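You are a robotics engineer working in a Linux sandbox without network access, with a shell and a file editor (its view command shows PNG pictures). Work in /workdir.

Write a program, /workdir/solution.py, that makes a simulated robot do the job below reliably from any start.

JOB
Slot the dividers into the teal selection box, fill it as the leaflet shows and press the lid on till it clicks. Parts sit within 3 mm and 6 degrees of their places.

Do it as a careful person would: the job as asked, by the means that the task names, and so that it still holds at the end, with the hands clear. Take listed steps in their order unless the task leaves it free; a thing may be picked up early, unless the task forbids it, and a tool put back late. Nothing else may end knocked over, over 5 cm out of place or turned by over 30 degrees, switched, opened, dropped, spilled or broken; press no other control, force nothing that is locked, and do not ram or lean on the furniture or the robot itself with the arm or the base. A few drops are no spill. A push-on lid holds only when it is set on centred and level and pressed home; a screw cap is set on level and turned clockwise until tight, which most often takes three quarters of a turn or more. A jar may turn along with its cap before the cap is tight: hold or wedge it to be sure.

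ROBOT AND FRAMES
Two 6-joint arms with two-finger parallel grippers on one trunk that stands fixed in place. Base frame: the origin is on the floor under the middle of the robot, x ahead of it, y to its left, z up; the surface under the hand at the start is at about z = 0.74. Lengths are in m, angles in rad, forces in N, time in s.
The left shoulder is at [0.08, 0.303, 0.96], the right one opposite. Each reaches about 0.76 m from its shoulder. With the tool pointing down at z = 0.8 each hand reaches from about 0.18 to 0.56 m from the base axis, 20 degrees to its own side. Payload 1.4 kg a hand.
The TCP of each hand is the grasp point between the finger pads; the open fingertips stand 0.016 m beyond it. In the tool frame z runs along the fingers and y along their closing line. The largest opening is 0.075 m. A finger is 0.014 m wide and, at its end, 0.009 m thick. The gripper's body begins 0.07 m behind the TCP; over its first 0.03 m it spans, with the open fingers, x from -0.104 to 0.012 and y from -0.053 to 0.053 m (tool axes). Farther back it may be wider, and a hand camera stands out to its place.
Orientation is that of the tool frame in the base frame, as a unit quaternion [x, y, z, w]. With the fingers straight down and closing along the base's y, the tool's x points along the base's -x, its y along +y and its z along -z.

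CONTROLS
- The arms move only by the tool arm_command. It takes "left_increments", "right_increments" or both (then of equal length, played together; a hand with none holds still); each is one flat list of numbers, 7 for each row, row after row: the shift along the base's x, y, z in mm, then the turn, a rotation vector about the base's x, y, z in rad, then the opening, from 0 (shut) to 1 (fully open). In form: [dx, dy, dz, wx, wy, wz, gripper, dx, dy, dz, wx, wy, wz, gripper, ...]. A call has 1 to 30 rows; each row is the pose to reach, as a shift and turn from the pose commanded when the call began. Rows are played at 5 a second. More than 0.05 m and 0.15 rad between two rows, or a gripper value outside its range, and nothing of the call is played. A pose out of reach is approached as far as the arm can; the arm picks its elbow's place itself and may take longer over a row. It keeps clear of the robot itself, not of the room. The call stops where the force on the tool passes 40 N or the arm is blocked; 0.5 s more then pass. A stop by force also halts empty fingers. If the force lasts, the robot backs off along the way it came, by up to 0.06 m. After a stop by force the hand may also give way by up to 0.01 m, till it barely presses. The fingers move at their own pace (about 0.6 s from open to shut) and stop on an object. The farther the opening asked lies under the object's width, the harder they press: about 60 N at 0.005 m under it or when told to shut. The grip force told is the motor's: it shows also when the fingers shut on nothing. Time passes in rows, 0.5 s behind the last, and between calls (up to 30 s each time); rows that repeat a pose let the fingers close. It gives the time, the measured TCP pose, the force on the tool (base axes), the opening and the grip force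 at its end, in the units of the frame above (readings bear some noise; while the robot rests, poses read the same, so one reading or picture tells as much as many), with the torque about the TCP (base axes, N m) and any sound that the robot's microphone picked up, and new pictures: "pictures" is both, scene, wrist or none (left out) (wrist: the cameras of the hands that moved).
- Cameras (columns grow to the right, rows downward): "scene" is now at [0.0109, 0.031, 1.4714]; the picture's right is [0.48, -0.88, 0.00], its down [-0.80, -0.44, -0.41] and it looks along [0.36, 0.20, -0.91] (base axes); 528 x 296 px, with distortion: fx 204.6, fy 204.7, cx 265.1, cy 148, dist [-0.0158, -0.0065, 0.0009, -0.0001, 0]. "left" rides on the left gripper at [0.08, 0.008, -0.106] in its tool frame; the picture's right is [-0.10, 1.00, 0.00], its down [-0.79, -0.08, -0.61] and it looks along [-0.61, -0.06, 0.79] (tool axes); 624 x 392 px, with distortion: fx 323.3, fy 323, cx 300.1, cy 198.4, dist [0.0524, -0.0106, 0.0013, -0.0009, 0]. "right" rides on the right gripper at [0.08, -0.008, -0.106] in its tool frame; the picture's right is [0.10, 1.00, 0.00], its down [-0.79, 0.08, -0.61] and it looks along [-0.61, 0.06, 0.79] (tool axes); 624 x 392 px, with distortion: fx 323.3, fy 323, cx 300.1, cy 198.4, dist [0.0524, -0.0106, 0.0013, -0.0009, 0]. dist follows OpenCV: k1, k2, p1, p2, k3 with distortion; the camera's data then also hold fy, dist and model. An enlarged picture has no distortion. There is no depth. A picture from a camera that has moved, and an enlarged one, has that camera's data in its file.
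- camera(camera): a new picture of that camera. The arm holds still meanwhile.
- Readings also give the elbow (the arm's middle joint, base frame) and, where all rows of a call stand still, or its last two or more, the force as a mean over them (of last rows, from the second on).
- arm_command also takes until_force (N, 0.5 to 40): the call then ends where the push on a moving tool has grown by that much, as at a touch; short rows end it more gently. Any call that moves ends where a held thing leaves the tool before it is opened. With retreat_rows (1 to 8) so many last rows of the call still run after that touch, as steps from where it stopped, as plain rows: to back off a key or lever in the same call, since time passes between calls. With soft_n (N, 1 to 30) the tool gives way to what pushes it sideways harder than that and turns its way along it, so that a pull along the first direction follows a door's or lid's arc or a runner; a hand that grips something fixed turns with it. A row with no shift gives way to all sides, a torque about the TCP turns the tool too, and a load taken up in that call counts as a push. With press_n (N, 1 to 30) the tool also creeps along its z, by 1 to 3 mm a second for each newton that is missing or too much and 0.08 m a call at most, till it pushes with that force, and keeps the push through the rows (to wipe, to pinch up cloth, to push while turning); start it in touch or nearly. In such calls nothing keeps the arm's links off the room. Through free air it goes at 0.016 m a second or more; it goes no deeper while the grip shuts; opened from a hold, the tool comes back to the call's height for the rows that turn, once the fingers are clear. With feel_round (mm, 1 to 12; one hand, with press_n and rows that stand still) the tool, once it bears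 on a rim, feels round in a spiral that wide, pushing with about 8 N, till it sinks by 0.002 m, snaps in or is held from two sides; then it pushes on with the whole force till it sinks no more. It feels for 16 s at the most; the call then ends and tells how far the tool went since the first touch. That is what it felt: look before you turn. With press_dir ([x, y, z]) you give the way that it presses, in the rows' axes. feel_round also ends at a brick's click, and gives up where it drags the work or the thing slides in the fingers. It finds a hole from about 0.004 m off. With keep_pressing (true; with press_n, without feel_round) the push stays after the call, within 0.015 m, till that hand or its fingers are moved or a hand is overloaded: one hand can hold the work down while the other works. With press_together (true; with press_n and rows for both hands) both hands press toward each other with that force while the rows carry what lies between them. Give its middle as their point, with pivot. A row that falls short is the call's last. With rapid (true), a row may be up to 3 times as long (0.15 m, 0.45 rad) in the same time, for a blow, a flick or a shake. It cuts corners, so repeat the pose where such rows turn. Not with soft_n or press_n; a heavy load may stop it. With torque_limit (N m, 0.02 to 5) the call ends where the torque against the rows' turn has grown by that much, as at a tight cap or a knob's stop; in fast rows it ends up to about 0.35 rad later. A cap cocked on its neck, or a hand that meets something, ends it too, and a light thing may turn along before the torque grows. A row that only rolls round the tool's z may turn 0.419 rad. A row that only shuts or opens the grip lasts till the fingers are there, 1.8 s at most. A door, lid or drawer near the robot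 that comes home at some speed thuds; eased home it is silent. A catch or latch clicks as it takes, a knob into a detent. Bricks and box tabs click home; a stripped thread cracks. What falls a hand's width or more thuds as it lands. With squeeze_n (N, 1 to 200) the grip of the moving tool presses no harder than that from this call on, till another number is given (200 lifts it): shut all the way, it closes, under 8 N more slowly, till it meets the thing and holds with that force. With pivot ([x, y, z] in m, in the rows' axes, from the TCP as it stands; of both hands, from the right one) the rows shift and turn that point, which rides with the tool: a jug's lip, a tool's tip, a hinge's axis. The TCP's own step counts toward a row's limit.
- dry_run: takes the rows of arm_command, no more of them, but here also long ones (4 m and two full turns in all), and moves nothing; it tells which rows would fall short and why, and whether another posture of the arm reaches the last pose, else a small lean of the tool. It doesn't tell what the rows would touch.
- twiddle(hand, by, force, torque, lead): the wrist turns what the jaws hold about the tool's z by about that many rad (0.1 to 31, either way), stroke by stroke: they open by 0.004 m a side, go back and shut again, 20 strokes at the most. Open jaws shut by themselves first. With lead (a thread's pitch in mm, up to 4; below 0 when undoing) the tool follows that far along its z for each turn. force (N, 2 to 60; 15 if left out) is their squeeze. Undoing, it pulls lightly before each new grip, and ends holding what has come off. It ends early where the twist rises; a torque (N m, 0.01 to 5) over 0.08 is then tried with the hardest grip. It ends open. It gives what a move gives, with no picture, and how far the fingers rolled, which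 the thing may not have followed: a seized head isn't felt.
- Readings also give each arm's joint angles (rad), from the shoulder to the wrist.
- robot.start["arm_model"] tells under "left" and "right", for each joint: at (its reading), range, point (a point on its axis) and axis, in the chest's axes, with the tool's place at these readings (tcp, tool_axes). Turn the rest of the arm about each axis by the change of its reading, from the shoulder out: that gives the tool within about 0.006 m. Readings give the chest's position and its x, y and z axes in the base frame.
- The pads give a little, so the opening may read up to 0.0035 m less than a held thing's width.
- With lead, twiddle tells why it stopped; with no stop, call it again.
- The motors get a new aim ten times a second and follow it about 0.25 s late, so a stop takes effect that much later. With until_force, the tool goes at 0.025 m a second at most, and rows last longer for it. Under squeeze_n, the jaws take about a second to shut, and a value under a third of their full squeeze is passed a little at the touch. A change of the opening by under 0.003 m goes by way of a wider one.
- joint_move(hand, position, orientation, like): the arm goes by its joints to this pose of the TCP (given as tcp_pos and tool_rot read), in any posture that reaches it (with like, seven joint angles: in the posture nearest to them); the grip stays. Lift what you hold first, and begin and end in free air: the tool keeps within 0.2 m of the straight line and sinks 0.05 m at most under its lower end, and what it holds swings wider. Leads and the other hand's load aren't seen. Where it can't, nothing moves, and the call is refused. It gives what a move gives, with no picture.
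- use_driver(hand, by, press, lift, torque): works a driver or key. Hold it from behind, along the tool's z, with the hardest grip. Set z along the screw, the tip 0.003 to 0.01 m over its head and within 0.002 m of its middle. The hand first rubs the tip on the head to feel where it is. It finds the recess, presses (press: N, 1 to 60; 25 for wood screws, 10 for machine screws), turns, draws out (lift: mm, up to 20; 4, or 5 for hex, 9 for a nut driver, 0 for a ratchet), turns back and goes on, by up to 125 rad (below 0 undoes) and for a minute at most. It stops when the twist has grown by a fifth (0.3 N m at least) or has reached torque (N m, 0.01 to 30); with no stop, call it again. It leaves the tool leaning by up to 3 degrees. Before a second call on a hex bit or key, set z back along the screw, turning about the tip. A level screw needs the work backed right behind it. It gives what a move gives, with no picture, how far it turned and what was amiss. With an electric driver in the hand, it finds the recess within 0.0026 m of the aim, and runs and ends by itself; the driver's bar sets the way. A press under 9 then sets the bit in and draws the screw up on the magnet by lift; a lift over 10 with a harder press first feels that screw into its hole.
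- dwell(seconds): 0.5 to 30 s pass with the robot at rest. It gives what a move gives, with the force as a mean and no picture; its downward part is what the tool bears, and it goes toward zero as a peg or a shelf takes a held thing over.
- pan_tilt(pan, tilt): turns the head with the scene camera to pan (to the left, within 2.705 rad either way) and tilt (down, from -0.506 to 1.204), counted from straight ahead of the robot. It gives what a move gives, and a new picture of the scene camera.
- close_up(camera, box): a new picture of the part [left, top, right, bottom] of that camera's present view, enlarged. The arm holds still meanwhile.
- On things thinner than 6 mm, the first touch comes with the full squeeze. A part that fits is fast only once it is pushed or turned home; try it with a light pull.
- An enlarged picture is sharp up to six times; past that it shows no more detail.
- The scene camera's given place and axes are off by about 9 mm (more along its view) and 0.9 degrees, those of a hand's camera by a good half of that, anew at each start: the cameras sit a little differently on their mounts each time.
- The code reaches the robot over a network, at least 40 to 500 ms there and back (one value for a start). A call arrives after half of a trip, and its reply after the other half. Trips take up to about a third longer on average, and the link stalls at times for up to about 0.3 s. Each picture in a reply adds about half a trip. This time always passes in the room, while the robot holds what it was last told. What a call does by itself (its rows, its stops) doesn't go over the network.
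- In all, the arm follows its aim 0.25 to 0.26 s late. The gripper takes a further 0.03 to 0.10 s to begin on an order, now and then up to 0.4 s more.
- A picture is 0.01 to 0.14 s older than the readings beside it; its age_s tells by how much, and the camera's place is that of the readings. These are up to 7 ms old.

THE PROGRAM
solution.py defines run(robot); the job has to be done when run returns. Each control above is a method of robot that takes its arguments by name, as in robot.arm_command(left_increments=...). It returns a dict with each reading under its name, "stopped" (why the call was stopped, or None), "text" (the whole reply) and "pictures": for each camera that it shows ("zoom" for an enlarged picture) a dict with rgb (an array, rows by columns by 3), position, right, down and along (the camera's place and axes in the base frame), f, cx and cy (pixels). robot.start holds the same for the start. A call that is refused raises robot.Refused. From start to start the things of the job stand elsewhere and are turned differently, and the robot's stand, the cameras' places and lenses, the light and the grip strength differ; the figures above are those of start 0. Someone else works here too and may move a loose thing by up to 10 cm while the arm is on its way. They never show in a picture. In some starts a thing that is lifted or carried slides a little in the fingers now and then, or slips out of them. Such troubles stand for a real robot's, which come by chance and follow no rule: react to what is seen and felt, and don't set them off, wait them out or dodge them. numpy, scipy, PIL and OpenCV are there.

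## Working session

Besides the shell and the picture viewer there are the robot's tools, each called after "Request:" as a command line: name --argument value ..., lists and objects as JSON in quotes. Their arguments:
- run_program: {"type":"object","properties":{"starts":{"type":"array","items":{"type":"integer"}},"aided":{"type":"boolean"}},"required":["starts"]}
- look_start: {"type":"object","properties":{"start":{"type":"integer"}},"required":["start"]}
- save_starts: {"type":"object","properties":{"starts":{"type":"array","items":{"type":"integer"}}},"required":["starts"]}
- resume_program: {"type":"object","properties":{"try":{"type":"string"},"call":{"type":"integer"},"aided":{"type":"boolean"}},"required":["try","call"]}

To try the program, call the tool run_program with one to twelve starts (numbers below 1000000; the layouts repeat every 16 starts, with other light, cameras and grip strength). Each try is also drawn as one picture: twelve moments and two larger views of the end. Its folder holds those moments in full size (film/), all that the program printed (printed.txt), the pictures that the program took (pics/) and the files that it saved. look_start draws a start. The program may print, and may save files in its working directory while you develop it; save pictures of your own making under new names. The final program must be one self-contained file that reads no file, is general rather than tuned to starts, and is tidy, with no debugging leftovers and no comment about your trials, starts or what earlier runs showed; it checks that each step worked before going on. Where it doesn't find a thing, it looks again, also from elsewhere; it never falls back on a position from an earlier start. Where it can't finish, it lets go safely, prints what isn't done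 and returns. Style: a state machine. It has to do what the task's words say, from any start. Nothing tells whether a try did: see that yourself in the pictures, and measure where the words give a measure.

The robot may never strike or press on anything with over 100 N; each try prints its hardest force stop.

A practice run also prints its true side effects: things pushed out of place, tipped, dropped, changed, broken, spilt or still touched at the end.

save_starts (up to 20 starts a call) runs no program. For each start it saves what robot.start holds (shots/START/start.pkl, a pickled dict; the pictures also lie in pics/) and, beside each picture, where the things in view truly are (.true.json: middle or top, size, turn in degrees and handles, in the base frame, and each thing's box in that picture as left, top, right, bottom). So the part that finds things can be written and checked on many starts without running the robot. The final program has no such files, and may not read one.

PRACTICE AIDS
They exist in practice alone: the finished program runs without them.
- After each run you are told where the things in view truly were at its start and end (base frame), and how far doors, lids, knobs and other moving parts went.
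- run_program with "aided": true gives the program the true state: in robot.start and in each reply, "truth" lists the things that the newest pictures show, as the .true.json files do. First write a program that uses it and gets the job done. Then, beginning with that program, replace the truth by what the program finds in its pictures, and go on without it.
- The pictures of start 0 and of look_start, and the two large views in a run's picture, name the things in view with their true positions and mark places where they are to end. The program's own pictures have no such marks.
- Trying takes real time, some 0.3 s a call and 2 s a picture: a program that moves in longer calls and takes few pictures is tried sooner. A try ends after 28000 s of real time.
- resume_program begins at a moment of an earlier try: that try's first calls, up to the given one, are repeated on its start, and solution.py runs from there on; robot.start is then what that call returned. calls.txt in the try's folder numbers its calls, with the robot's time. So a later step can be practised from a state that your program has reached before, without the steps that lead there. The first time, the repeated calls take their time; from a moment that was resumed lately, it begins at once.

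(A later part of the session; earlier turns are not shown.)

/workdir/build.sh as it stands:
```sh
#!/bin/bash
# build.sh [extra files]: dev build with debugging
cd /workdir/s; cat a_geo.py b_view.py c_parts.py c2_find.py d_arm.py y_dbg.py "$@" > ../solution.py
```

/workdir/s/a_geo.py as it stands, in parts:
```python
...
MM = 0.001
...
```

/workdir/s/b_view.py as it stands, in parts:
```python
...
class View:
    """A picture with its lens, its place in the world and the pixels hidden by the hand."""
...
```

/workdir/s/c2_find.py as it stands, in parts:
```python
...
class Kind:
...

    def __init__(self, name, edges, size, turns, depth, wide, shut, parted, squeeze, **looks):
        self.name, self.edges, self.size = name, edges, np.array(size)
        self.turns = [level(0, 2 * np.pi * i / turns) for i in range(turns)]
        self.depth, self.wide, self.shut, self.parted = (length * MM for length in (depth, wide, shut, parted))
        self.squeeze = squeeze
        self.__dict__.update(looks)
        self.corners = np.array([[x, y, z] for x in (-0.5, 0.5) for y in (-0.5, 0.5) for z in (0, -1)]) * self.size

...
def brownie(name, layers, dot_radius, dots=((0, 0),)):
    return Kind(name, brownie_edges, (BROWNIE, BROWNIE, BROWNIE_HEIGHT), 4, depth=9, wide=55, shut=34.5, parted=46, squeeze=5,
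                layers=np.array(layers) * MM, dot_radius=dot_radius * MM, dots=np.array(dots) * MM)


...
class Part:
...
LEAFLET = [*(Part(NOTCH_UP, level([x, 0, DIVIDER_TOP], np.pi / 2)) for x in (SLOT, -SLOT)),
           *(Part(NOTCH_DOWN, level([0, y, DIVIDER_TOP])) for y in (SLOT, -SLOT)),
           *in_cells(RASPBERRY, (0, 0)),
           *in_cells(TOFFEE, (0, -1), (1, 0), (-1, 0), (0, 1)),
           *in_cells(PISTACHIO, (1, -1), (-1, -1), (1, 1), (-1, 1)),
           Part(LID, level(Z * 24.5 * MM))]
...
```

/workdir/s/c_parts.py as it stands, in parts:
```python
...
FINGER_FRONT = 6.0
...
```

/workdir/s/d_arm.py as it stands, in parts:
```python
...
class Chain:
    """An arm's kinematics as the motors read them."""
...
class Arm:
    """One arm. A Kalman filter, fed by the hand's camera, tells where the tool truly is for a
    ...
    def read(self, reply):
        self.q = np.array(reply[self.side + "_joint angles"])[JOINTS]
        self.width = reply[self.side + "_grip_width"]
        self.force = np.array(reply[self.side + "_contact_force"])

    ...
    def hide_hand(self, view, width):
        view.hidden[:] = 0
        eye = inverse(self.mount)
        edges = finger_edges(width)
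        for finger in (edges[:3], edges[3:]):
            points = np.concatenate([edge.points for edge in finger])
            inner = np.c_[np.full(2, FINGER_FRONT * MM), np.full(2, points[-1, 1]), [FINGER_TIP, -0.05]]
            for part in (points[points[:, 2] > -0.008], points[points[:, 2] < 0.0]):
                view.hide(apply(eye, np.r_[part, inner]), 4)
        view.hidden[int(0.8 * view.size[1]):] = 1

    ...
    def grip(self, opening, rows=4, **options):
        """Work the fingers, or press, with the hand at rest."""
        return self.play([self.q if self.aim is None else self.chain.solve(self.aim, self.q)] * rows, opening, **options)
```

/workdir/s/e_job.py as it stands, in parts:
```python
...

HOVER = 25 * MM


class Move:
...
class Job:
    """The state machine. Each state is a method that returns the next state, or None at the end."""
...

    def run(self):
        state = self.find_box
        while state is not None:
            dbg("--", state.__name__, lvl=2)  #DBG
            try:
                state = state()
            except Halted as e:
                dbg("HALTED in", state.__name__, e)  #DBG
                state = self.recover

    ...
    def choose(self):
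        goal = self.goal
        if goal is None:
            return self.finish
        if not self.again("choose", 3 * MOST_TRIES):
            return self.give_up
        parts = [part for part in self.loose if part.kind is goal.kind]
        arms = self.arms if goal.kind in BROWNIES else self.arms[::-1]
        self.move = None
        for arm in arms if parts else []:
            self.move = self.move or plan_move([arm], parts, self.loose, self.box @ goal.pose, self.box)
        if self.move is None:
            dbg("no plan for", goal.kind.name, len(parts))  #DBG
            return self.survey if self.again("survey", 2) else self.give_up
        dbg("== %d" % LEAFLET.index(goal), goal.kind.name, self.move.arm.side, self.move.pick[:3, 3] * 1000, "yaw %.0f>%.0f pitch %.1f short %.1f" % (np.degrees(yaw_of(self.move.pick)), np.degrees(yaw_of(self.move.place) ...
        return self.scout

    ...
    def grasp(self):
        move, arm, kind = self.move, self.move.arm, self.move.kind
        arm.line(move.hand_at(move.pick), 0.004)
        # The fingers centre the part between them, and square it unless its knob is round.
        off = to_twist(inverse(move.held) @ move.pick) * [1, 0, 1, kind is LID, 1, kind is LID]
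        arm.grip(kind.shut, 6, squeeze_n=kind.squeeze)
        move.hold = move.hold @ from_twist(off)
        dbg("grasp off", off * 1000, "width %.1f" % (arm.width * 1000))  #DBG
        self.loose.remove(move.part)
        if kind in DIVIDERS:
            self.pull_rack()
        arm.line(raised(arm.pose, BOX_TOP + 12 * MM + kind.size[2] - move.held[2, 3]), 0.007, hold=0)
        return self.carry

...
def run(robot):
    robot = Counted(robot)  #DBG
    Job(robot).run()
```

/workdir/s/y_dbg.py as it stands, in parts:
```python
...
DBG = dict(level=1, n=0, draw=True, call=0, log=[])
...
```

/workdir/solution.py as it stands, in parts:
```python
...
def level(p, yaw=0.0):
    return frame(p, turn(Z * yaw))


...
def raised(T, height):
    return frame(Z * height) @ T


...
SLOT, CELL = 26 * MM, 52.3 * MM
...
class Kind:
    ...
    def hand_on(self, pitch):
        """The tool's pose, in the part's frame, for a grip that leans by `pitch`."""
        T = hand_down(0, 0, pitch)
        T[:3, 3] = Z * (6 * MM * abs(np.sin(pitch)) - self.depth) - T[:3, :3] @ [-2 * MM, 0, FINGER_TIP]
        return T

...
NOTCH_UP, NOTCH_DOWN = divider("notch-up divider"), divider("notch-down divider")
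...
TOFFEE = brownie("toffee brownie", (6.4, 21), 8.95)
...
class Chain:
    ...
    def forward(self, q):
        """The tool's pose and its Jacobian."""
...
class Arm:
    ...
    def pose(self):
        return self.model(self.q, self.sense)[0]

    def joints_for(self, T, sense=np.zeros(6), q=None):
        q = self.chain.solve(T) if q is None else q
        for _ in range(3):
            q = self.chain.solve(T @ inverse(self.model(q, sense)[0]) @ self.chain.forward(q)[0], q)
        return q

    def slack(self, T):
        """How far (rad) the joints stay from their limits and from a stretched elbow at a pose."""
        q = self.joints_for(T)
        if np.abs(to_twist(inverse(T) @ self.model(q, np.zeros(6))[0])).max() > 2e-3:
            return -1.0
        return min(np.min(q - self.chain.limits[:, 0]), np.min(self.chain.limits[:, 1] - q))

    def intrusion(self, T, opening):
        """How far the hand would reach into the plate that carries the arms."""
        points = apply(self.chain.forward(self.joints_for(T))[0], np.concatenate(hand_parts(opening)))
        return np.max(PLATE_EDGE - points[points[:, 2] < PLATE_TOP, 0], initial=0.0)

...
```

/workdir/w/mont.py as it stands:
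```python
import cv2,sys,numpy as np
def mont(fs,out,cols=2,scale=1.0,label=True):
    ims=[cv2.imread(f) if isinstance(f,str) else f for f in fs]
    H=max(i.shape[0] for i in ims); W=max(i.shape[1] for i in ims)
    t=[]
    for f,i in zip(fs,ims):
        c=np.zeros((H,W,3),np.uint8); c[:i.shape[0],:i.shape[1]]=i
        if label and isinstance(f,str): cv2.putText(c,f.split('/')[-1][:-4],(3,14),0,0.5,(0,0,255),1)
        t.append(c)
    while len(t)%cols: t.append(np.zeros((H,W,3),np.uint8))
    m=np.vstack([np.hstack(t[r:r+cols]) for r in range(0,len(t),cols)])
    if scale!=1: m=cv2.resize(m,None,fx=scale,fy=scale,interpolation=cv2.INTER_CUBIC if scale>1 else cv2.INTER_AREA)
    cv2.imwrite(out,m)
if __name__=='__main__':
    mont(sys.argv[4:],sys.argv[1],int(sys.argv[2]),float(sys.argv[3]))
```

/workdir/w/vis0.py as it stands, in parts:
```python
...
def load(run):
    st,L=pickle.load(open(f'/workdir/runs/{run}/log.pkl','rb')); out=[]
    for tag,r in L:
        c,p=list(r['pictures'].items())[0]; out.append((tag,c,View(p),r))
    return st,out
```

```bash
cd /workdir/runs/023_start1; tail -8 calls.txt | cut -c1-400; tail -22 dbg.txt | cut -c1-250; python3 /workdir/w/mont.py /workdir/w/a.png 2 0.7 $(ls fit*.jpg | tail -1) film/11*.png
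```

```text
147 313.9 s arm_command
148 314.1 s camera
149 321.6 s arm_command
150 321.7 s camera
151 325.0 s arm_command
152 325.2 s camera
153 328.0 s arm_command
154 330.6 s arm_command
148 confirm [352.6 201.8 773.5] [353.8 201.1 772.5] share 0.99 n 84
148 confirm [456.1 309.8 773.5] [456.8 309.1 773. ] share 0.98 n 80
148 confirm [484.6 245.3 773.5] [487.9 246.  773.6] share 0.38 n 14
148 confirm [427.6 243.8 773.5] [433.4 250.6 773.8] share 0.55 n 12
148 confirm [376.6 318.8 773.5] [374.  319.1 772.1] share 0.38 n 32
148 confirm [429.1 281.3 773.5] [430.5 285.9 773.3] share 0.47 n 33
148 confirm [372.1 270.8 773.5] [371.3 269.9 773.8] share 0.99 n 109
148 confirm [427.6 182.3 773.5] [426.9 181.8 772.9] share 1.00 n 97
148 found [('raspber', [354, 201, 772]), ('toffee ', [457, 309, 773]), ('pistach', [371, 270, 774]), ('pistach', [427, 182, 773])]
148 -- take_aim
149 settle left [ 1.1 -0.6 10.7 -4.1  5.6  1.9] [ 2.9  0.9  1.8 -6.3  5.2 -0.8]
150 aim [0.2 0.4 0.2 1.9 0.4 6.3] share 0.96 s 0.2
150   miss [-2.7  0.8 -1.8  4.4  3.2 -5. ]
151 settle left [-2.8  0.6 -2.1  7.3  1.  -1.8] [ 0.9  1.3 -0.5 -1.7  5.6 -1. ]
152 aim [-0.2  0.3  0.1  1.5  1.4 -2.8] share 1.00 s 0.2
152   miss [-0.7  1.   0.4  0.2  4.2  3.8]
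152 -- grasp
154   ! stopped in row 4 (left hand): the held thing left the tool; the commanded pose is now the measured one ['stopped in row 4 (left hand): the held thing left the tool; the commanded pose is now the measured one']
154 HALTED in grasp stopped in row 4 (left hand): the held thing left the tool; the commanded pose is now the measured one
154 -- recover
154 RECOVER
154 -- give_up
```

View /workdir/w/a.png

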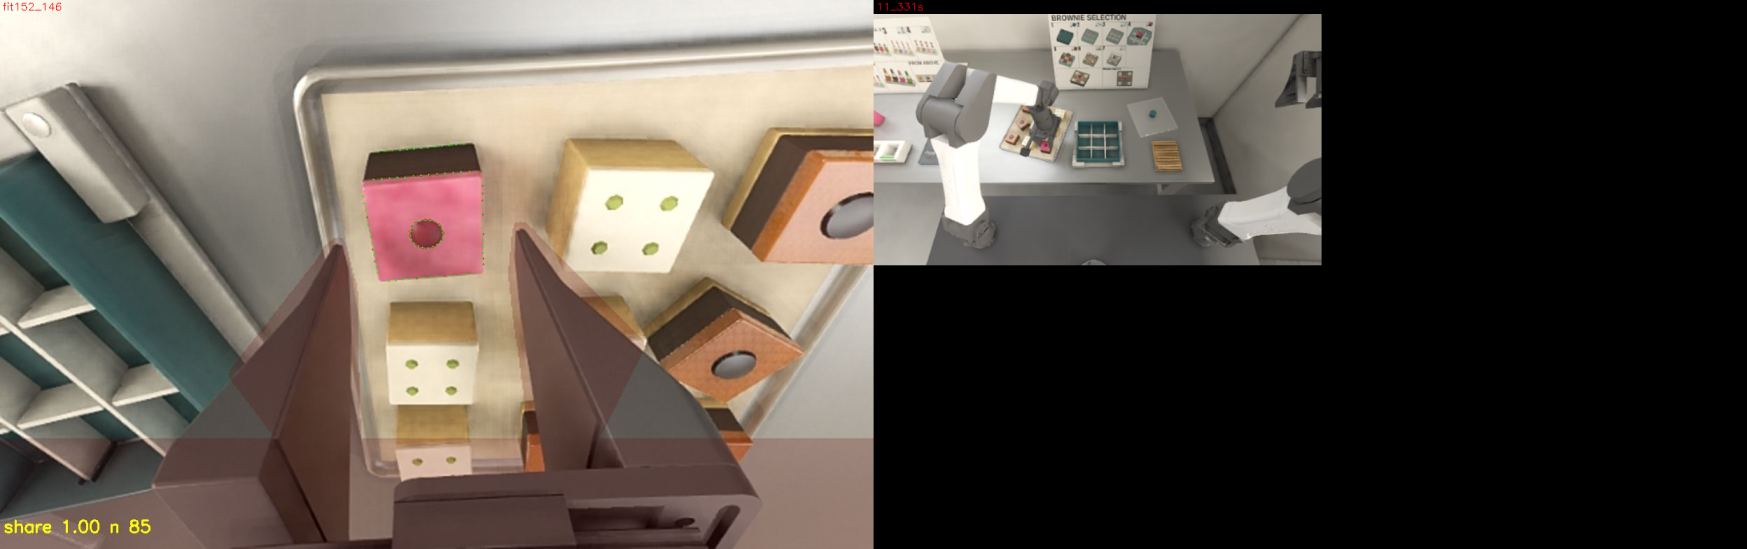

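```bash
cd /workdir/s; cat >> y_dbg.py <<'E'
def dbg_state(job):
    d = dict(job.__dict__); d.pop('robot'); d['move'] = None; d['scene'] = (job.scene.picture, job.scene.pose)
    d['arms'] = [{k: v for k, v in a.__dict__.items() if k not in ('robot', 'chain', 'last_fit')} | {'chain': a.chain.__dict__} for a in job.arms]
    d['busy'] = job.busy and job.busy.side
    d['loose'] = [(p.kind.name, p.pose) for p in job.loose]; d['placed'] = [LEAFLET.index(p) for p in job.placed]
    pickle.dump(d, open('state%03d.pkl' % DBG['call'], 'wb'))
def dbg_resume(robot, path):
    d = pickle.load(open(path, 'rb')); job = Job.__new__(Job); job.__dict__.update(d); job.robot = robot; job.arms = []
    for a in d['arms']:
        arm = Arm.__new__(Arm); arm.__dict__.update(a); arm.robot = robot; arm.chain = Chain.__new__(Chain); arm.chain.__dict__.update(a['chain']); arm.aim = None
        job.arms.append(arm)
    r = robot.dwell(seconds=0.5)
    for arm in job.arms: arm.read(r)
    job.busy = next((a for a in job.arms if a.side == d['busy']), None)
    job.scene = View(d['scene'][0]); job.scene.pose = d['scene'][1]
    kinds = {p.kind.name: p.kind for p in LEAFLET}
    job.loose = [Part(kinds[n], T) for n, T in d['loose']]; job.placed = [LEAFLET[i] for i in d['placed']]
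    return job
E
python3 - <<'E'
s=open('e_job.py').read()
s=s.replace('''    def run(self):
        state = self.find_box
''','''    def run(self, state):
''')
s=s.replace('''    Job(robot).run()
''','''    job = Job(robot)
    job.run(job.find_box)
''')
s=s.replace('''        goal = self.goal
        if goal is None:
''','''        goal = self.goal
        dbg_state(self)  #DBG
        if goal is None:
''')
s=s.replace('''        arm.grip(kind.shut, 6, squeeze_n=kind.squeeze)
''','''        reply = arm.grip(0, 6, squeeze_n=SQ.get(len(self.placed), kind.squeeze))
''').replace('''"width %.1f" % (arm.width * 1000))''','''"width %.1f" % (arm.width * 1000), reply[arm.side + "_finger_force"])''')
s=s.replace("HOVER = 25 * MM\n","HOVER = 25 * MM\nSQ = dict(zip(range(4, 13), [2, 2, 2.5, 3, 4, 2, 2.5, 3, 4]))\n")
open('e_job.py','w').write(s)
s=open('c2_find.py').read()
s=s.replace("depth, wide, shut, parted, squeeze","depth, wide, parted, squeeze").replace("self.depth, self.wide, self.shut, self.parted = (length * MM for length in (depth, wide, shut, parted))","self.depth, self.wide, self.parted = (length * MM for length in (depth, wide, parted))").replace(" shut=0,","").replace(" shut=34.5,","")
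open('c2_find.py','w').write(s)
s=open('d_arm.py').read()
s=s.replace('''            for part in (points[points[:, 2] > -0.008], points[points[:, 2] < 0.0]):
''','''            base = [FINGER_FRONT * MM, points[-1, 1] + np.sign(points[-1, 1]) * 34 * MM, -0.07]
            for part in (points[points[:, 2] > -0.008], np.r_[points[points[:, 2] < 0.0], [base]]):
''')
open('d_arm.py','w').write(s)
E
cd ..; grep -n "found\|notch" runs/023_start1/dbg.txt | head -8 | cut -c1-420;  ./build.sh e_job.py
```

```text
33:37 found [('raspber', [355, 201, 773]), ('toffee ', [391, 338, 774]), ('toffee ', [459, 309, 774]), ('toffee ', [538, 300, 774]), ('toffee ', [520, 231, 773]), ('pistach', [502, 162, 774]), ('pistach', [428, 182, 774]), ('pistach', [447, 251, 774]), ('pistach', [372, 270, 774])]
48:37 notch [561.3 251.2 769.9] 0.03
56:37 notch [ 275.1 -265.   770.5] 0.73
57:37 notch [ 308.1 -264.1  770.5] 0.87
58:37 notch [ 341.2 -263.1  770.5] -0.02
59:37 notch [ 374.3 -262.3  770.5] 0.00
60:37 found [('notch-d', [561, 251, 770]), ('notch-u', [275, -265, 770]), ('notch-u', [308, -264, 770]), ('notch-d', [341, -263, 771]), ('notch-d', [374, -262, 770])]
63:37 found [('lid', [510, -227, 773])]
```

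Request:
run_program --starts '[0,13]'

```text
start 0: the program ran to its end; ended at 97 s after 49 calls; force stops 0; side effects: none; picture: runs/024_start0/film.png
truly, at the start (base frame, m): 
truly, at the end (base frame, m): 
6 scene box [ 1.4 -1.6  3.9 -6.5  4.5 -0.5] share 0.92
16 mount left [ 4.3  5.4 -1.7 -5.6  1.3  5.4] share 1.00
30 mount right [ 6.4 -1.7 -3.4  4.9 -0.1  1.7] share 0.95
37 survey ['lid', 'notch-d', 'notch-d', 'notch-u', 'notch-u', 'raspber', 'toffee ', 'toffee ', 'toffee ', 'toffee ', 'pistach', 'pistach', 'pistach', 'pistach']
37 no plan for notch-up divider 2
43 survey ['lid', 'notch-d', 'notch-d', 'notch-u', 'notch-u', 'raspber', 'toffee ', 'toffee ', 'toffee ', 'toffee ', 'pistach', 'pistach', 'pistach', 'pistach']
43 no plan for notch-up divider 2
49 survey ['lid', 'notch-d', 'notch-d', 'notch-u', 'notch-u', 'raspber', 'toffee ', 'toffee ', 'toffee ', 'toffee ', 'pistach', 'pistach', 'pistach', 'pistach']
49 no plan for notch-up divider 2
Not done: notch-up divider, notch-up divider, notch-down divider, notch-down divider, raspberry brownie, toffee brownie, toffee brownie, toffee brownie, toffee brownie, pistachio blondie, pistachio blondie, pistachio blondie, pistachio blondie, lid

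start 13: the program ran to its end; ended at 769 s after 287 calls; force stops 0; side effects: none; picture: runs/024_start13/film.png
truly, at the start (base frame, m): 
truly, at the end (base frame, m): cream divider middle [0.417, -0.116, 0.761], turned -90.0 degrees; cream divider middle [0.364, -0.116, 0.761], turned -90.0 degrees; cream divider middle [0.39, -0.142, 0.761], turned 0.0 degrees; cream divider middle [0.391, -0.089, 0.761], turned 0.0 degrees; raspberry brownie middle [0.392, -0.116, 0.765], turned 0.0 degrees; toffee brownie middle [0.447, -0.118, 0.765], turned -179.0 degrees; toffee brownie middle [0.399, 0.208, 0.759], turned -89.0 degrees; toffee brownie middle [0.483, 0.208, 0.759], turned 37.0 degrees; toffee brownie middle [0.393, -0.167, 0.765], turned -86.0 degrees; pistachio blondie middle [0.323, 0.137, 0.759], turned -94.0 degrees; pistachio blondie middle [0.399, 0.137, 0.759], turned -89.0 degrees; pistachio blondie middle [0.398, 0.066, 0.759], turned -92.0 degrees; pistachio blondie middle [0.465, 0.045, 0.759], turned -90.0 degrees; clear lid middle [0.561, -0.413, 0.756], turned -82.0 degrees; brownie tray middle [0.399, 0.137, 0.745], turned -90.0 degrees; orange tip cover middle [0.409, 0.41, 0.761], turned -90.0 degrees
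] [ 1.2 -1.1  5.3]
121 inspect [ 0.1  0.4  0.2  0.6 -1.3  4.5] share 1.00
121 == 3 notch-down divider right [ 354.7 -352.5  770.3] yaw -69>-0 pitch 0.0 short 0.0
129 grasp off [ 0.1  0.   0.5  0.  -2.4  0. ] width 2.1 21.5
135 side on [ 0.7  0.1 -2.5 -2.4  6.4  0.7] share 1.00 n 56
144 lowered [-0.8 -0.6 -1.2  0.5  0.9 -0.4] [ 0.5 -0.7  5.9]
149 inspect [ 0.2 -0.7  0.2  0.5 -1.6 -0.4] share 1.00
149 == 4 raspberry brownie left [334.   54.8 772.9] yaw 24>-0 pitch 0.3 short 5.5
159 grasp off [ 0.1 -0.   0.6 -0.  -2.9 -0. ] width 36.7 1.7
166 lowered [ 0.9  0.2  2.2  0.3 -1.7  2.1] [-0.1  2.1  3. ]
171 inspect [ 1.3  0.1  0.2  0.6 -5.5  5. ] share 1.00
171 == 5 toffee brownie left [480.5 136.3 773.8] yaw 2>-0 pitch 0.6 short 17.5
179 grasp off [ 0.7  0.   0.7 -0.  -1.5  0. ] width 36.9 1.6
188 lowered [  0.5  -3.1   3.2 -10.9  -8.5  -3.3] [ 0.2 -2.3  3.4]
197 lowered [-0.2  0.2  1.4 -3.   2.7 -0.8] [ 1.3 -3.8  0.5]
202 inspect [ 1.6  0.8 -0.2  2.  -7.2 53.7] share 0.96
202 == 6 toffee brownie left [405.1 207.8 774. ] yaw 0>-0 pitch 0.5 short 5.5
204 scout: gone
204 == 6 toffee brownie left [339.2 216.8 773.2] yaw 36>-0 pitch 0.5 short 5.5
212 grasp off [ 0.8 -0.   0.6 -0.  -3.2 -0. ] width 34.3 2.9
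225 lowered [-0.1 -1.4  8.6 -8.  -8.3 -2.3] [ 1.2 -0.8  2. ]
236 lowered [  1.7  -2.5  14.5 -16.4 -19.5  -0.8] [-0.1  0.   3.2]
247 lowered [  1.3  -2.6  14.1 -20.2 -16.7   1.1] [0.4 0.9 3.1]
254 lowered [  0.8  -2.3  10.7 -16.6 -12.5  -0.6] [ 1.7 -0.5  2. ]
259 inspect [ 1.7 -2.2  1.   0.5 -3.5 11.9] share 0.79
259 == 7 toffee brownie left [492.6 207.2 773.8] yaw 36>-0 pitch 0.1 short 5.5
261 scout: gone
261 == 7 toffee brownie right [ 312.1 -371.   774.3] yaw 21>-0 pitch 0.0 short 5.5
265 scout: gone
265 == 7 toffee brownie right [ 353.7 -330.1  774.8] yaw 21>-0 pitch 0.0 short 5.5
267 scout: gone
267 == 7 toffee brownie right [ 304.9 -347.8  772.5] yaw 20>-0 pitch 0.0 short 5.5
269 scout: gone
269 no plan for toffee brownie 0
276 survey ['lid', 'toffee ', 'toffee ', 'pistach', 'pistach', 'pistach', 'pistach']
276 == 7 toffee brownie left [405.1 207.8 774. ] yaw 0>-0 pitch 0.1 short 5.5
278 scout: gone
278 no plan for toffee brownie 0
285 survey ['lid', 'toffee ', 'toffee ', 'pistach', 'pistach', 'pistach', 'pistach']
285 == 7 toffee brownie left [405.1 207.8 774. ] yaw 0>-0 pitch 0.1 short 5.5
287 scout: gone
287 no plan for toffee brownie 0
Not done: toffee brownie, toffee brownie, pistachio blondie, pistachio blondie, pistachio blondie, pistachio blondie, lid
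```

```bash
cd /workdir/runs/024_start13; sed -n '/^21[2-9]/,/^236/p' dbg.txt | grep -v -- "--" | cut -c1-150 | head -40; grep "^204 conf" dbg.txt | cut -c1-100; ls pics | grep png | sed -n '/^204/,/^236/p' | tr '\n' ' '; python3 /workdir/w/mont.py /workdir/w/a.png 3 0.95 pics/204_left.png pics/278_left.png pics/223_left.png pics/225_left.png pics/236_left.png pics/259_left.png
```

```text
212 grasp off [ 0.8 -0.   0.6 -0.  -3.2 -0. ] width 34.3 2.9
214 held [-0.9 -0.1 -0.2  2.7  7.1 -1.7] share 0.88 n 52 w 34.3
216 settle left [ -5.1   9.5   6.9 -15.9  -7.5  -5.7] [1.6 0.8 6.6 2.3 5.8 1.4]
217 held [-1.3  0.1  1.  -0.2  0.9  0.2] share 0.76 n 45 w 34.3
217 box left [ 1.  -0.9  0.3 -1.4 -3.1 -2.2] share 0.94 n 87 s 1.4
217   align [-0.   1.8 37.5 -0.   9.1 -0.4]
218 settle left [ -3.2   3.8 -16.5  12.7  -3.2   1.7] [-2.2  0.3 -1.4  0.7  2.3 -4.5]
219 held [ 0.1  0.  -0.3 -0.5 20.1  0.7] share 0.93 n 55 w 34.3
219 box left [ 0.1 -0.1  0.1 -0.1 -0.  -0.2] share 0.94 n 95 s 0.2
219   align [ 1.5  0.1 45.4 -3.3 22.1  3. ]
220 settle left [  0.6  15.3  14.4 -10.8   4.   -2.9] [  7.3   3.1   9.5 -15.3   8.7  10.4]
221 held [-0.1  0.   0.1 -2.9  1.5  0.9] share 0.85 n 50 w 34.3
221 box left [ 0.2 -0.6  0.4 -0.8 -0.7 -2.2] share 0.93 n 85 s 0.8
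221   align [-1.7  3.6 31.4 16.  10.4  1.3]
222 settle left [ -0.6  12.1 -11.9  10.9  -1.1   1.6] [ 2.2  1.   2.7 -7.1  7.7  1.9]
223 held [ 0.1  0.  -0.1  1.2 -0.9 -1.3] share 0.95 n 56 w 34.3
223 box left [ 0.   0.9 -0.5  2.3  1.6  0.7] share 0.93 n 92 s 1.2
223   align [-0.4 -0.1 40.5  6.   5.1 -1.3]
225 box left [ 0.9 -0.1 -0.1 -0.1 -0.6 -1. ] share 0.87 n 76 s 1.1
225 lowered [-0.1 -1.4  8.6 -8.  -8.3 -2.3] [ 1.2 -0.8  2. ]
227 held [-0.1  0.  -0.1 -0.6 20.  -0.2] share 0.90 n 53 w 34.3
229 settle left [ 1.2  4.3 -0.  -0.4  2.   1.1] [ 1.6  0.1  1.6 -3.3  0.9  1.5]
230 held [-0.1  0.   0.1 -1.5 -2.4  0.3] share 0.88 n 52 w 34.3
230 box left [ 0.7 -0.9  1.1 -2.8 -2.2 -0.7] share 0.94 n 96 s 1.3
230   align [-0.8  0.8 40.1  4.9  0.4  0.4]
231 settle left [  0.2  -3.7 -10.7   6.7  -3.9  -1.5] [-2.8 -1.8 -3.9  7.9 -1.9 -1.3]
232 held [-0.1  0.   0.   2.2 -2.  -0.5] share 0.88 n 52 w 34.3
232 box left [-0.3 -0.3 -0.   0.1  0.3 -1.7] share 0.94 n 94 s 0.7
232   align [ 0.8 -1.6 48.5 -5.5 -4.3 -2.4]
233 settle left [ 0.3 -3.2  4.1 -6.8  3.2 -2. ] [-1.2 -0.4 -0.4  2.  -6.  -0. ]
234 held [-0.1  0.   0.1  0.6 -1.8  1.3] share 0.90 n 53 w 34.3
234 box left [ 0.3  0.  -0.4  0.8 -0.3 -0.7] share 0.94 n 93 s 1.1
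234   align [ 0.5 -0.6 45.  -1.9 -7.9  0.2]
236 box left [ 1.2  0.5 -0.6  1.9 -1.3  0.3] share 0.91 n 78 s 1.5
204 confirm [410.1 208.3 773.5] [408.  207.5 774.5] share 1.00 n 85
204 confirm [344.1 217.3 773.5] [343.1 216.6 773.6] share 0.95 n 37
204 confirm [494.1 206.8 773.5] [492.6 207.2 773.8] share 1.00 n 98
204 confirm [455.1 206.8 773.5] [448.1 205.8 773.7] share 0.35 n 30
204 confirm [383.1 106.3 773.5] [387.1 105.6 773.6] share 0.41 n 40
204 confirm [410.1 134.8 773.5] [407.4 136.4 775.2] share 0.98 n 108[ WARN:0@0.021] global loadsave.cpp:275 findDecoder imread_('pics/204_left.png'): can't open/read file: check file path/integrity
[ WARN:0@0.047] global loadsave.cpp:275 findDecoder imread_('pics/223_left.png'): can't open/read file: check file path/integrity
[ WARN:0@0.047] global loadsave.cpp:275 findDecoder imread_('pics/225_left.png'): can't open/read file: check file path/integrity
[ WARN:0@0.047] global loadsave.cpp:275 findDecoder imread_('pics/236_left.png'): can't open/read file: check file path/integrity
[ WARN:0@0.047] global loadsave.cpp:275 findDecoder imread_('pics/259_left.png'): can't open/read file: check file path/integrity
Traceback (most recent call last):
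  File "/workdir/w/mont.py", line 15, in <module>
    mont(sys.argv[4:],sys.argv[1],int(sys.argv[2]),float(sys.argv[3]))
    ~~~~^^^^^^^^^^^^^^^^^^^^^^^^^^^^^^^^^^^^^^^^^^^^^^^^^^^^^^^^^^^^^^
  File "/workdir/w/mont.py", line 4, in mont
    H=max(i.shape[0] for i in ims); W=max(i.shape[1] for i in ims)
  File "/workdir/w/mont.py", line 4, in <genexpr>
    H=max(i.shape[0] for i in ims); W=max(i.shape[1] for i in ims)
          ^^^^^^^
AttributeError: 'NoneType' object has no attribute 'shape'
```

View /workdir/w/a.png

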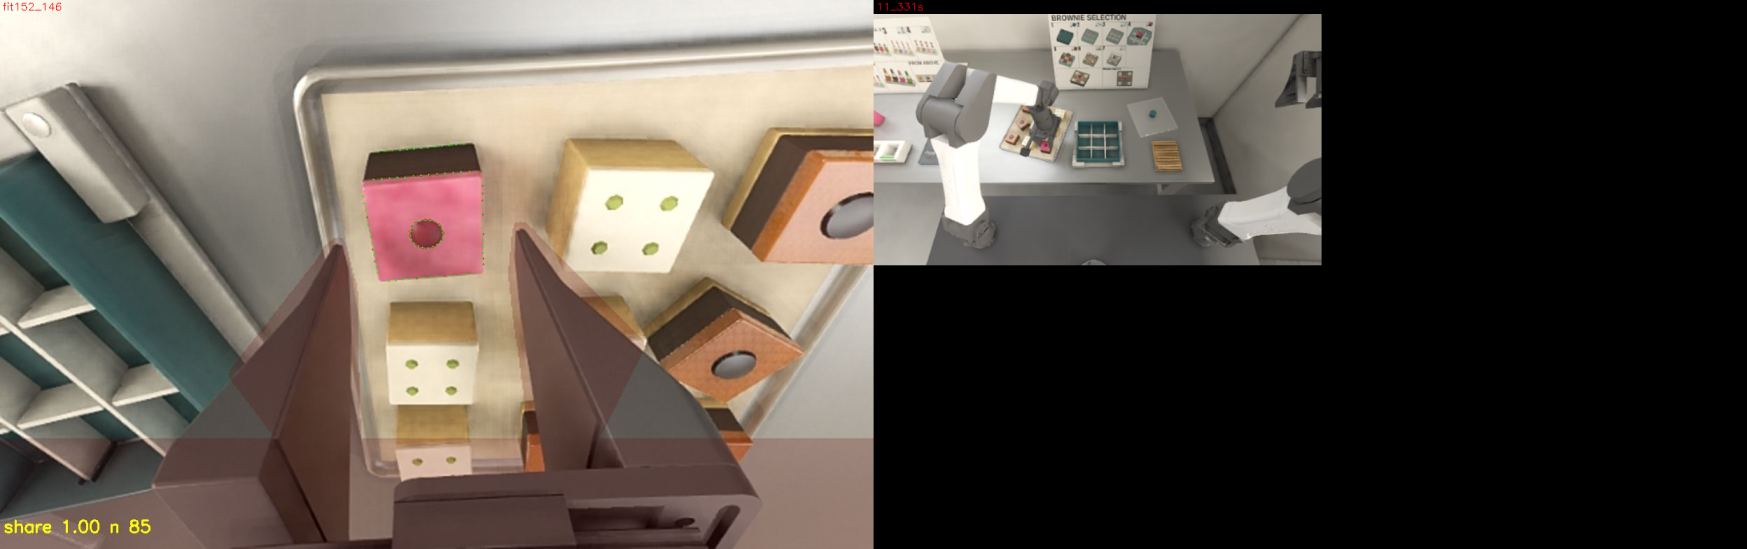

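```bash
cd /workdir/runs/024_start13; ls pics | grep png | tail -42 | tr '\n' ' '; cat > /workdir/w/t6.py <<'E'
import sys,pickle,time; sys.path.insert(0,'/workdir')
from solution import *
np.set_printoptions(precision=2)
def load(p):
    class R:
        def dwell(s,**k): return pickle.load(open('/workdir/shots/0/start.pkl','rb'))
    return dbg_resume(R(),p)
if __name__=='__main__':
    j=load('/workdir/runs/024_start13/state204.pkl'); L=j.arms[0]; print(L.chain.limits.T)
    for cell,yaw in (((0,0),0),((1,0),0),((0,-1),0),((0,-1),-1.57),((1,-1),-1.57),((1,-1),0)):
      for pitch in (0.3,0.5,0.6,0.7,0.8,0.9):
        T=j.box@level([cell[0]*CELL,cell[1]*CELL,0.04],yaw)@TOFFEE.hand_on(pitch); q=L.joints_for(T); J=L.chain.forward(q)[1]
        print(cell,yaw,pitch,q,'slack %.2f'%L.slack(T),'dq/dx',np.abs(np.linalg.inv(J)[:,:3]).max().round(1))
    j=load('/workdir/runs/024_start0/state037.pkl'); R=j.arms[1]
    for p in j.loose:
        if p.kind is NOTCH_UP:
            for T in p.kind.turns:
                H=p.pose@T@p.kind.hand_on(0); print(p.pose[:3,3],R.slack(H),R.intrusion(H,.022),R.chain.forward(R.joints_for(H))[0][:3,3]*1000)
    for T in NOTCH_UP.turns:
        H=j.box@LEAFLET[0].pose@T@p.kind.hand_on(0); print(R.slack(H),R.intrusion(H,.018), R.slack(raised(H,.06)))
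E
cd /workdir/w; python3 t6.py
```

```text
241_left.png 243_left.png 246_left.png 248_left.png 252_left.png 255_left.png 258_left.png 260_left.png 262_left.png 264_left.png 266_left.png 269_left.png 271_left.png 274_left.png 276_left.png 278_left.png 281_left.png 283_left.png 285_left.png 287_left.png 289_left.png 293_left.png 295_left.png 300_left.png 302_left.png 307_right.png 309_right.png 311_right.png 313_zoom.png 314_zoom.png 315_zoom.png 316_zoom.png 317_zoom.png 318_zoom.png 321_left.png 323_zoom.png 324_zoom.png 325_zoom.png 326_zoom.png 327_zoom.png 328_zoom.png 330_left.png [[-2.58 -1.54  0.03 -1.54  0.03 -2.06]
 [ 3.02  2.06  3.05  1.54  3.11  2.06]]
(0, 0) 0 0.3 [0.9  1.11 0.7  1.13 1.76 0.91] slack 0.40 dq/dx 13.2
(0, 0) 0 0.5 [0.96 0.93 1.07 0.83 1.94 0.93] slack 0.70 dq/dx 7.9
(0, 0) 0 0.6 [0.99 0.87 1.21 0.71 2.02 0.94] slack 0.83 dq/dx 7.1
(0, 0) 0 0.7 [1.02 0.83 1.32 0.58 2.11 0.94] slack 0.95 dq/dx 6.6
(0, 0) 0 0.8 [1.05 0.79 1.42 0.46 2.21 0.93] slack 0.90 dq/dx 6.3
(0, 0) 0 0.9 [1.08 0.77 1.51 0.33 2.3  0.91] slack 0.81 dq/dx 6.0
(1, 0) 0 0.3 [ 0.83  1.5  -0.06  1.49  1.75  0.84] slack -1.00 dq/dx 19.2
(1, 0) 0 0.5 [0.88 1.11 0.74 0.96 1.91 0.85] slack 0.58 dq/dx 12.3
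(1, 0) 0 0.6 [0.91 1.01 0.95 0.78 1.99 0.85] slack 0.76 dq/dx 8.9
(1, 0) 0 0.7 [0.93 0.94 1.11 0.62 2.08 0.84] slack 0.91 dq/dx 7.6
(1, 0) 0 0.8 [0.96 0.89 1.25 0.47 2.16 0.83] slack 0.94 dq/dx 6.8
(1, 0) 0 0.9 [0.98 0.86 1.36 0.32 2.25 0.8 ] slack 0.86 dq/dx 6.4
(0, -1) 0 0.3 [0.96 1.18 0.58 1.19 1.77 0.97] slack -1.00 dq/dx 18.5
(0, -1) 0 0.5 [1.01 1.26 0.43 1.17 1.95 0.99] slack -1.00 dq/dx 35.2
(0, -1) 0 0.6 [1.04 1.14 0.68 0.98 2.04 0.99] slack 0.55 dq/dx 15.6
(0, -1) 0 0.7 [1.07 1.06 0.87 0.83 2.13 0.99] slack 0.71 dq/dx 11.2
(0, -1) 0 0.8 [1.1  1.01 1.01 0.69 2.23 0.98] slack 0.85 dq/dx 9.4
(0, -1) 0 0.9 [1.12 0.97 1.13 0.55 2.32 0.96] slack 0.79 dq/dx 8.4
(0, -1) -1.57 0.3 [0.93 1.26 0.43 1.2  1.36 5.7 ] slack -1.00 dq/dx 31.8
(0, -1) -1.57 0.5 [0.89 1.07 0.81 0.84 1.23 5.7 ] slack -3.64 dq/dx 10.1
(0, -1) -1.57 0.6 [0.87 0.96 1.05 0.63 1.17 5.71] slack -3.65 dq/dx 7.0
(0, -1) -1.57 0.7 [0.85 0.89 1.23 0.44 1.11 5.73] slack -3.67 dq/dx 5.7
(0, -1) -1.57 0.8 [ 0.83  0.84  1.38  0.25  1.04 -0.53] slack 1.01 dq/dx 5.1
(0, -1) -1.57 0.9 [ 0.81  0.8   1.51  0.07  0.98 -0.49] slack 0.94 dq/dx 4.8
(1, -1) -1.57 0.3 [ 0.86  1.49 -0.02  1.43  1.34  5.63] slack -1.00 dq/dx 21.7
(1, -1) -1.57 0.5 [0.82 1.46 0.05 1.24 1.21 5.63] slack -1.00 dq/dx 28.1
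(1, -1) -1.57 0.6 [0.8  1.23 0.53 0.91 1.14 5.64] slack -3.58 dq/dx 19.6
(1, -1) -1.57 0.7 [ 0.78  1.08  0.86  0.65  1.07 -0.62] slack 0.83 dq/dx 9.4
(1, -1) -1.57 0.8 [ 0.76  1.    1.07  0.44  1.   -0.6 ] slack 0.96 dq/dx 7.4
(1, -1) -1.57 0.9 [ 0.73  0.95  1.22  0.24  0.93 -0.56] slack 0.89 dq/dx 6.4
(1, -1) 0 0.3 [0.89 1.41 0.14 1.39 1.76 0.9 ] slack -1.00 dq/dx 60.9
(1, -1) 0 0.5 [0.94 1.31 0.36 1.16 1.93 0.91] slack -1.00 dq/dx 52.3
(1, -1) 0 0.6 [0.96 1.25 0.49 1.03 2.01 0.91] slack -1.00 dq/dx 26.0
(1, -1) 0 0.7 [0.99 1.28 0.45 0.98 2.1  0.9 ] slack 0.41 dq/dx 32.2
(1, -1) 0 0.8 [1.01 1.14 0.76 0.74 2.19 0.88] slack 0.73 dq/dx 13.2
(1, -1) 0 0.9 [1.04 1.08 0.94 0.56 2.28 0.86] slack 0.83 dq/dx 10.1
[ 0.23 -0.15  0.77] 0.6447363202634251 0.009080147236575298 [ 221.07 -134.76  774.91]
[ 0.23 -0.15  0.77] -0.21356761819940173 0.011110904375992825 [ 226.31 -136.49  777.36]
[ 0.19 -0.15  0.77] 0.5721062228734595 0.04280937390632167 [ 186.95 -131.86  775.01]
[ 0.19 -0.15  0.77] -0.33881358195146305 0.0447005231299995 [ 192.37 -133.17  777.75]
0.5208695551278806 0.0 0.3386506597478387
-0.4762256987868385 0.0 -0.4745270068952441
```

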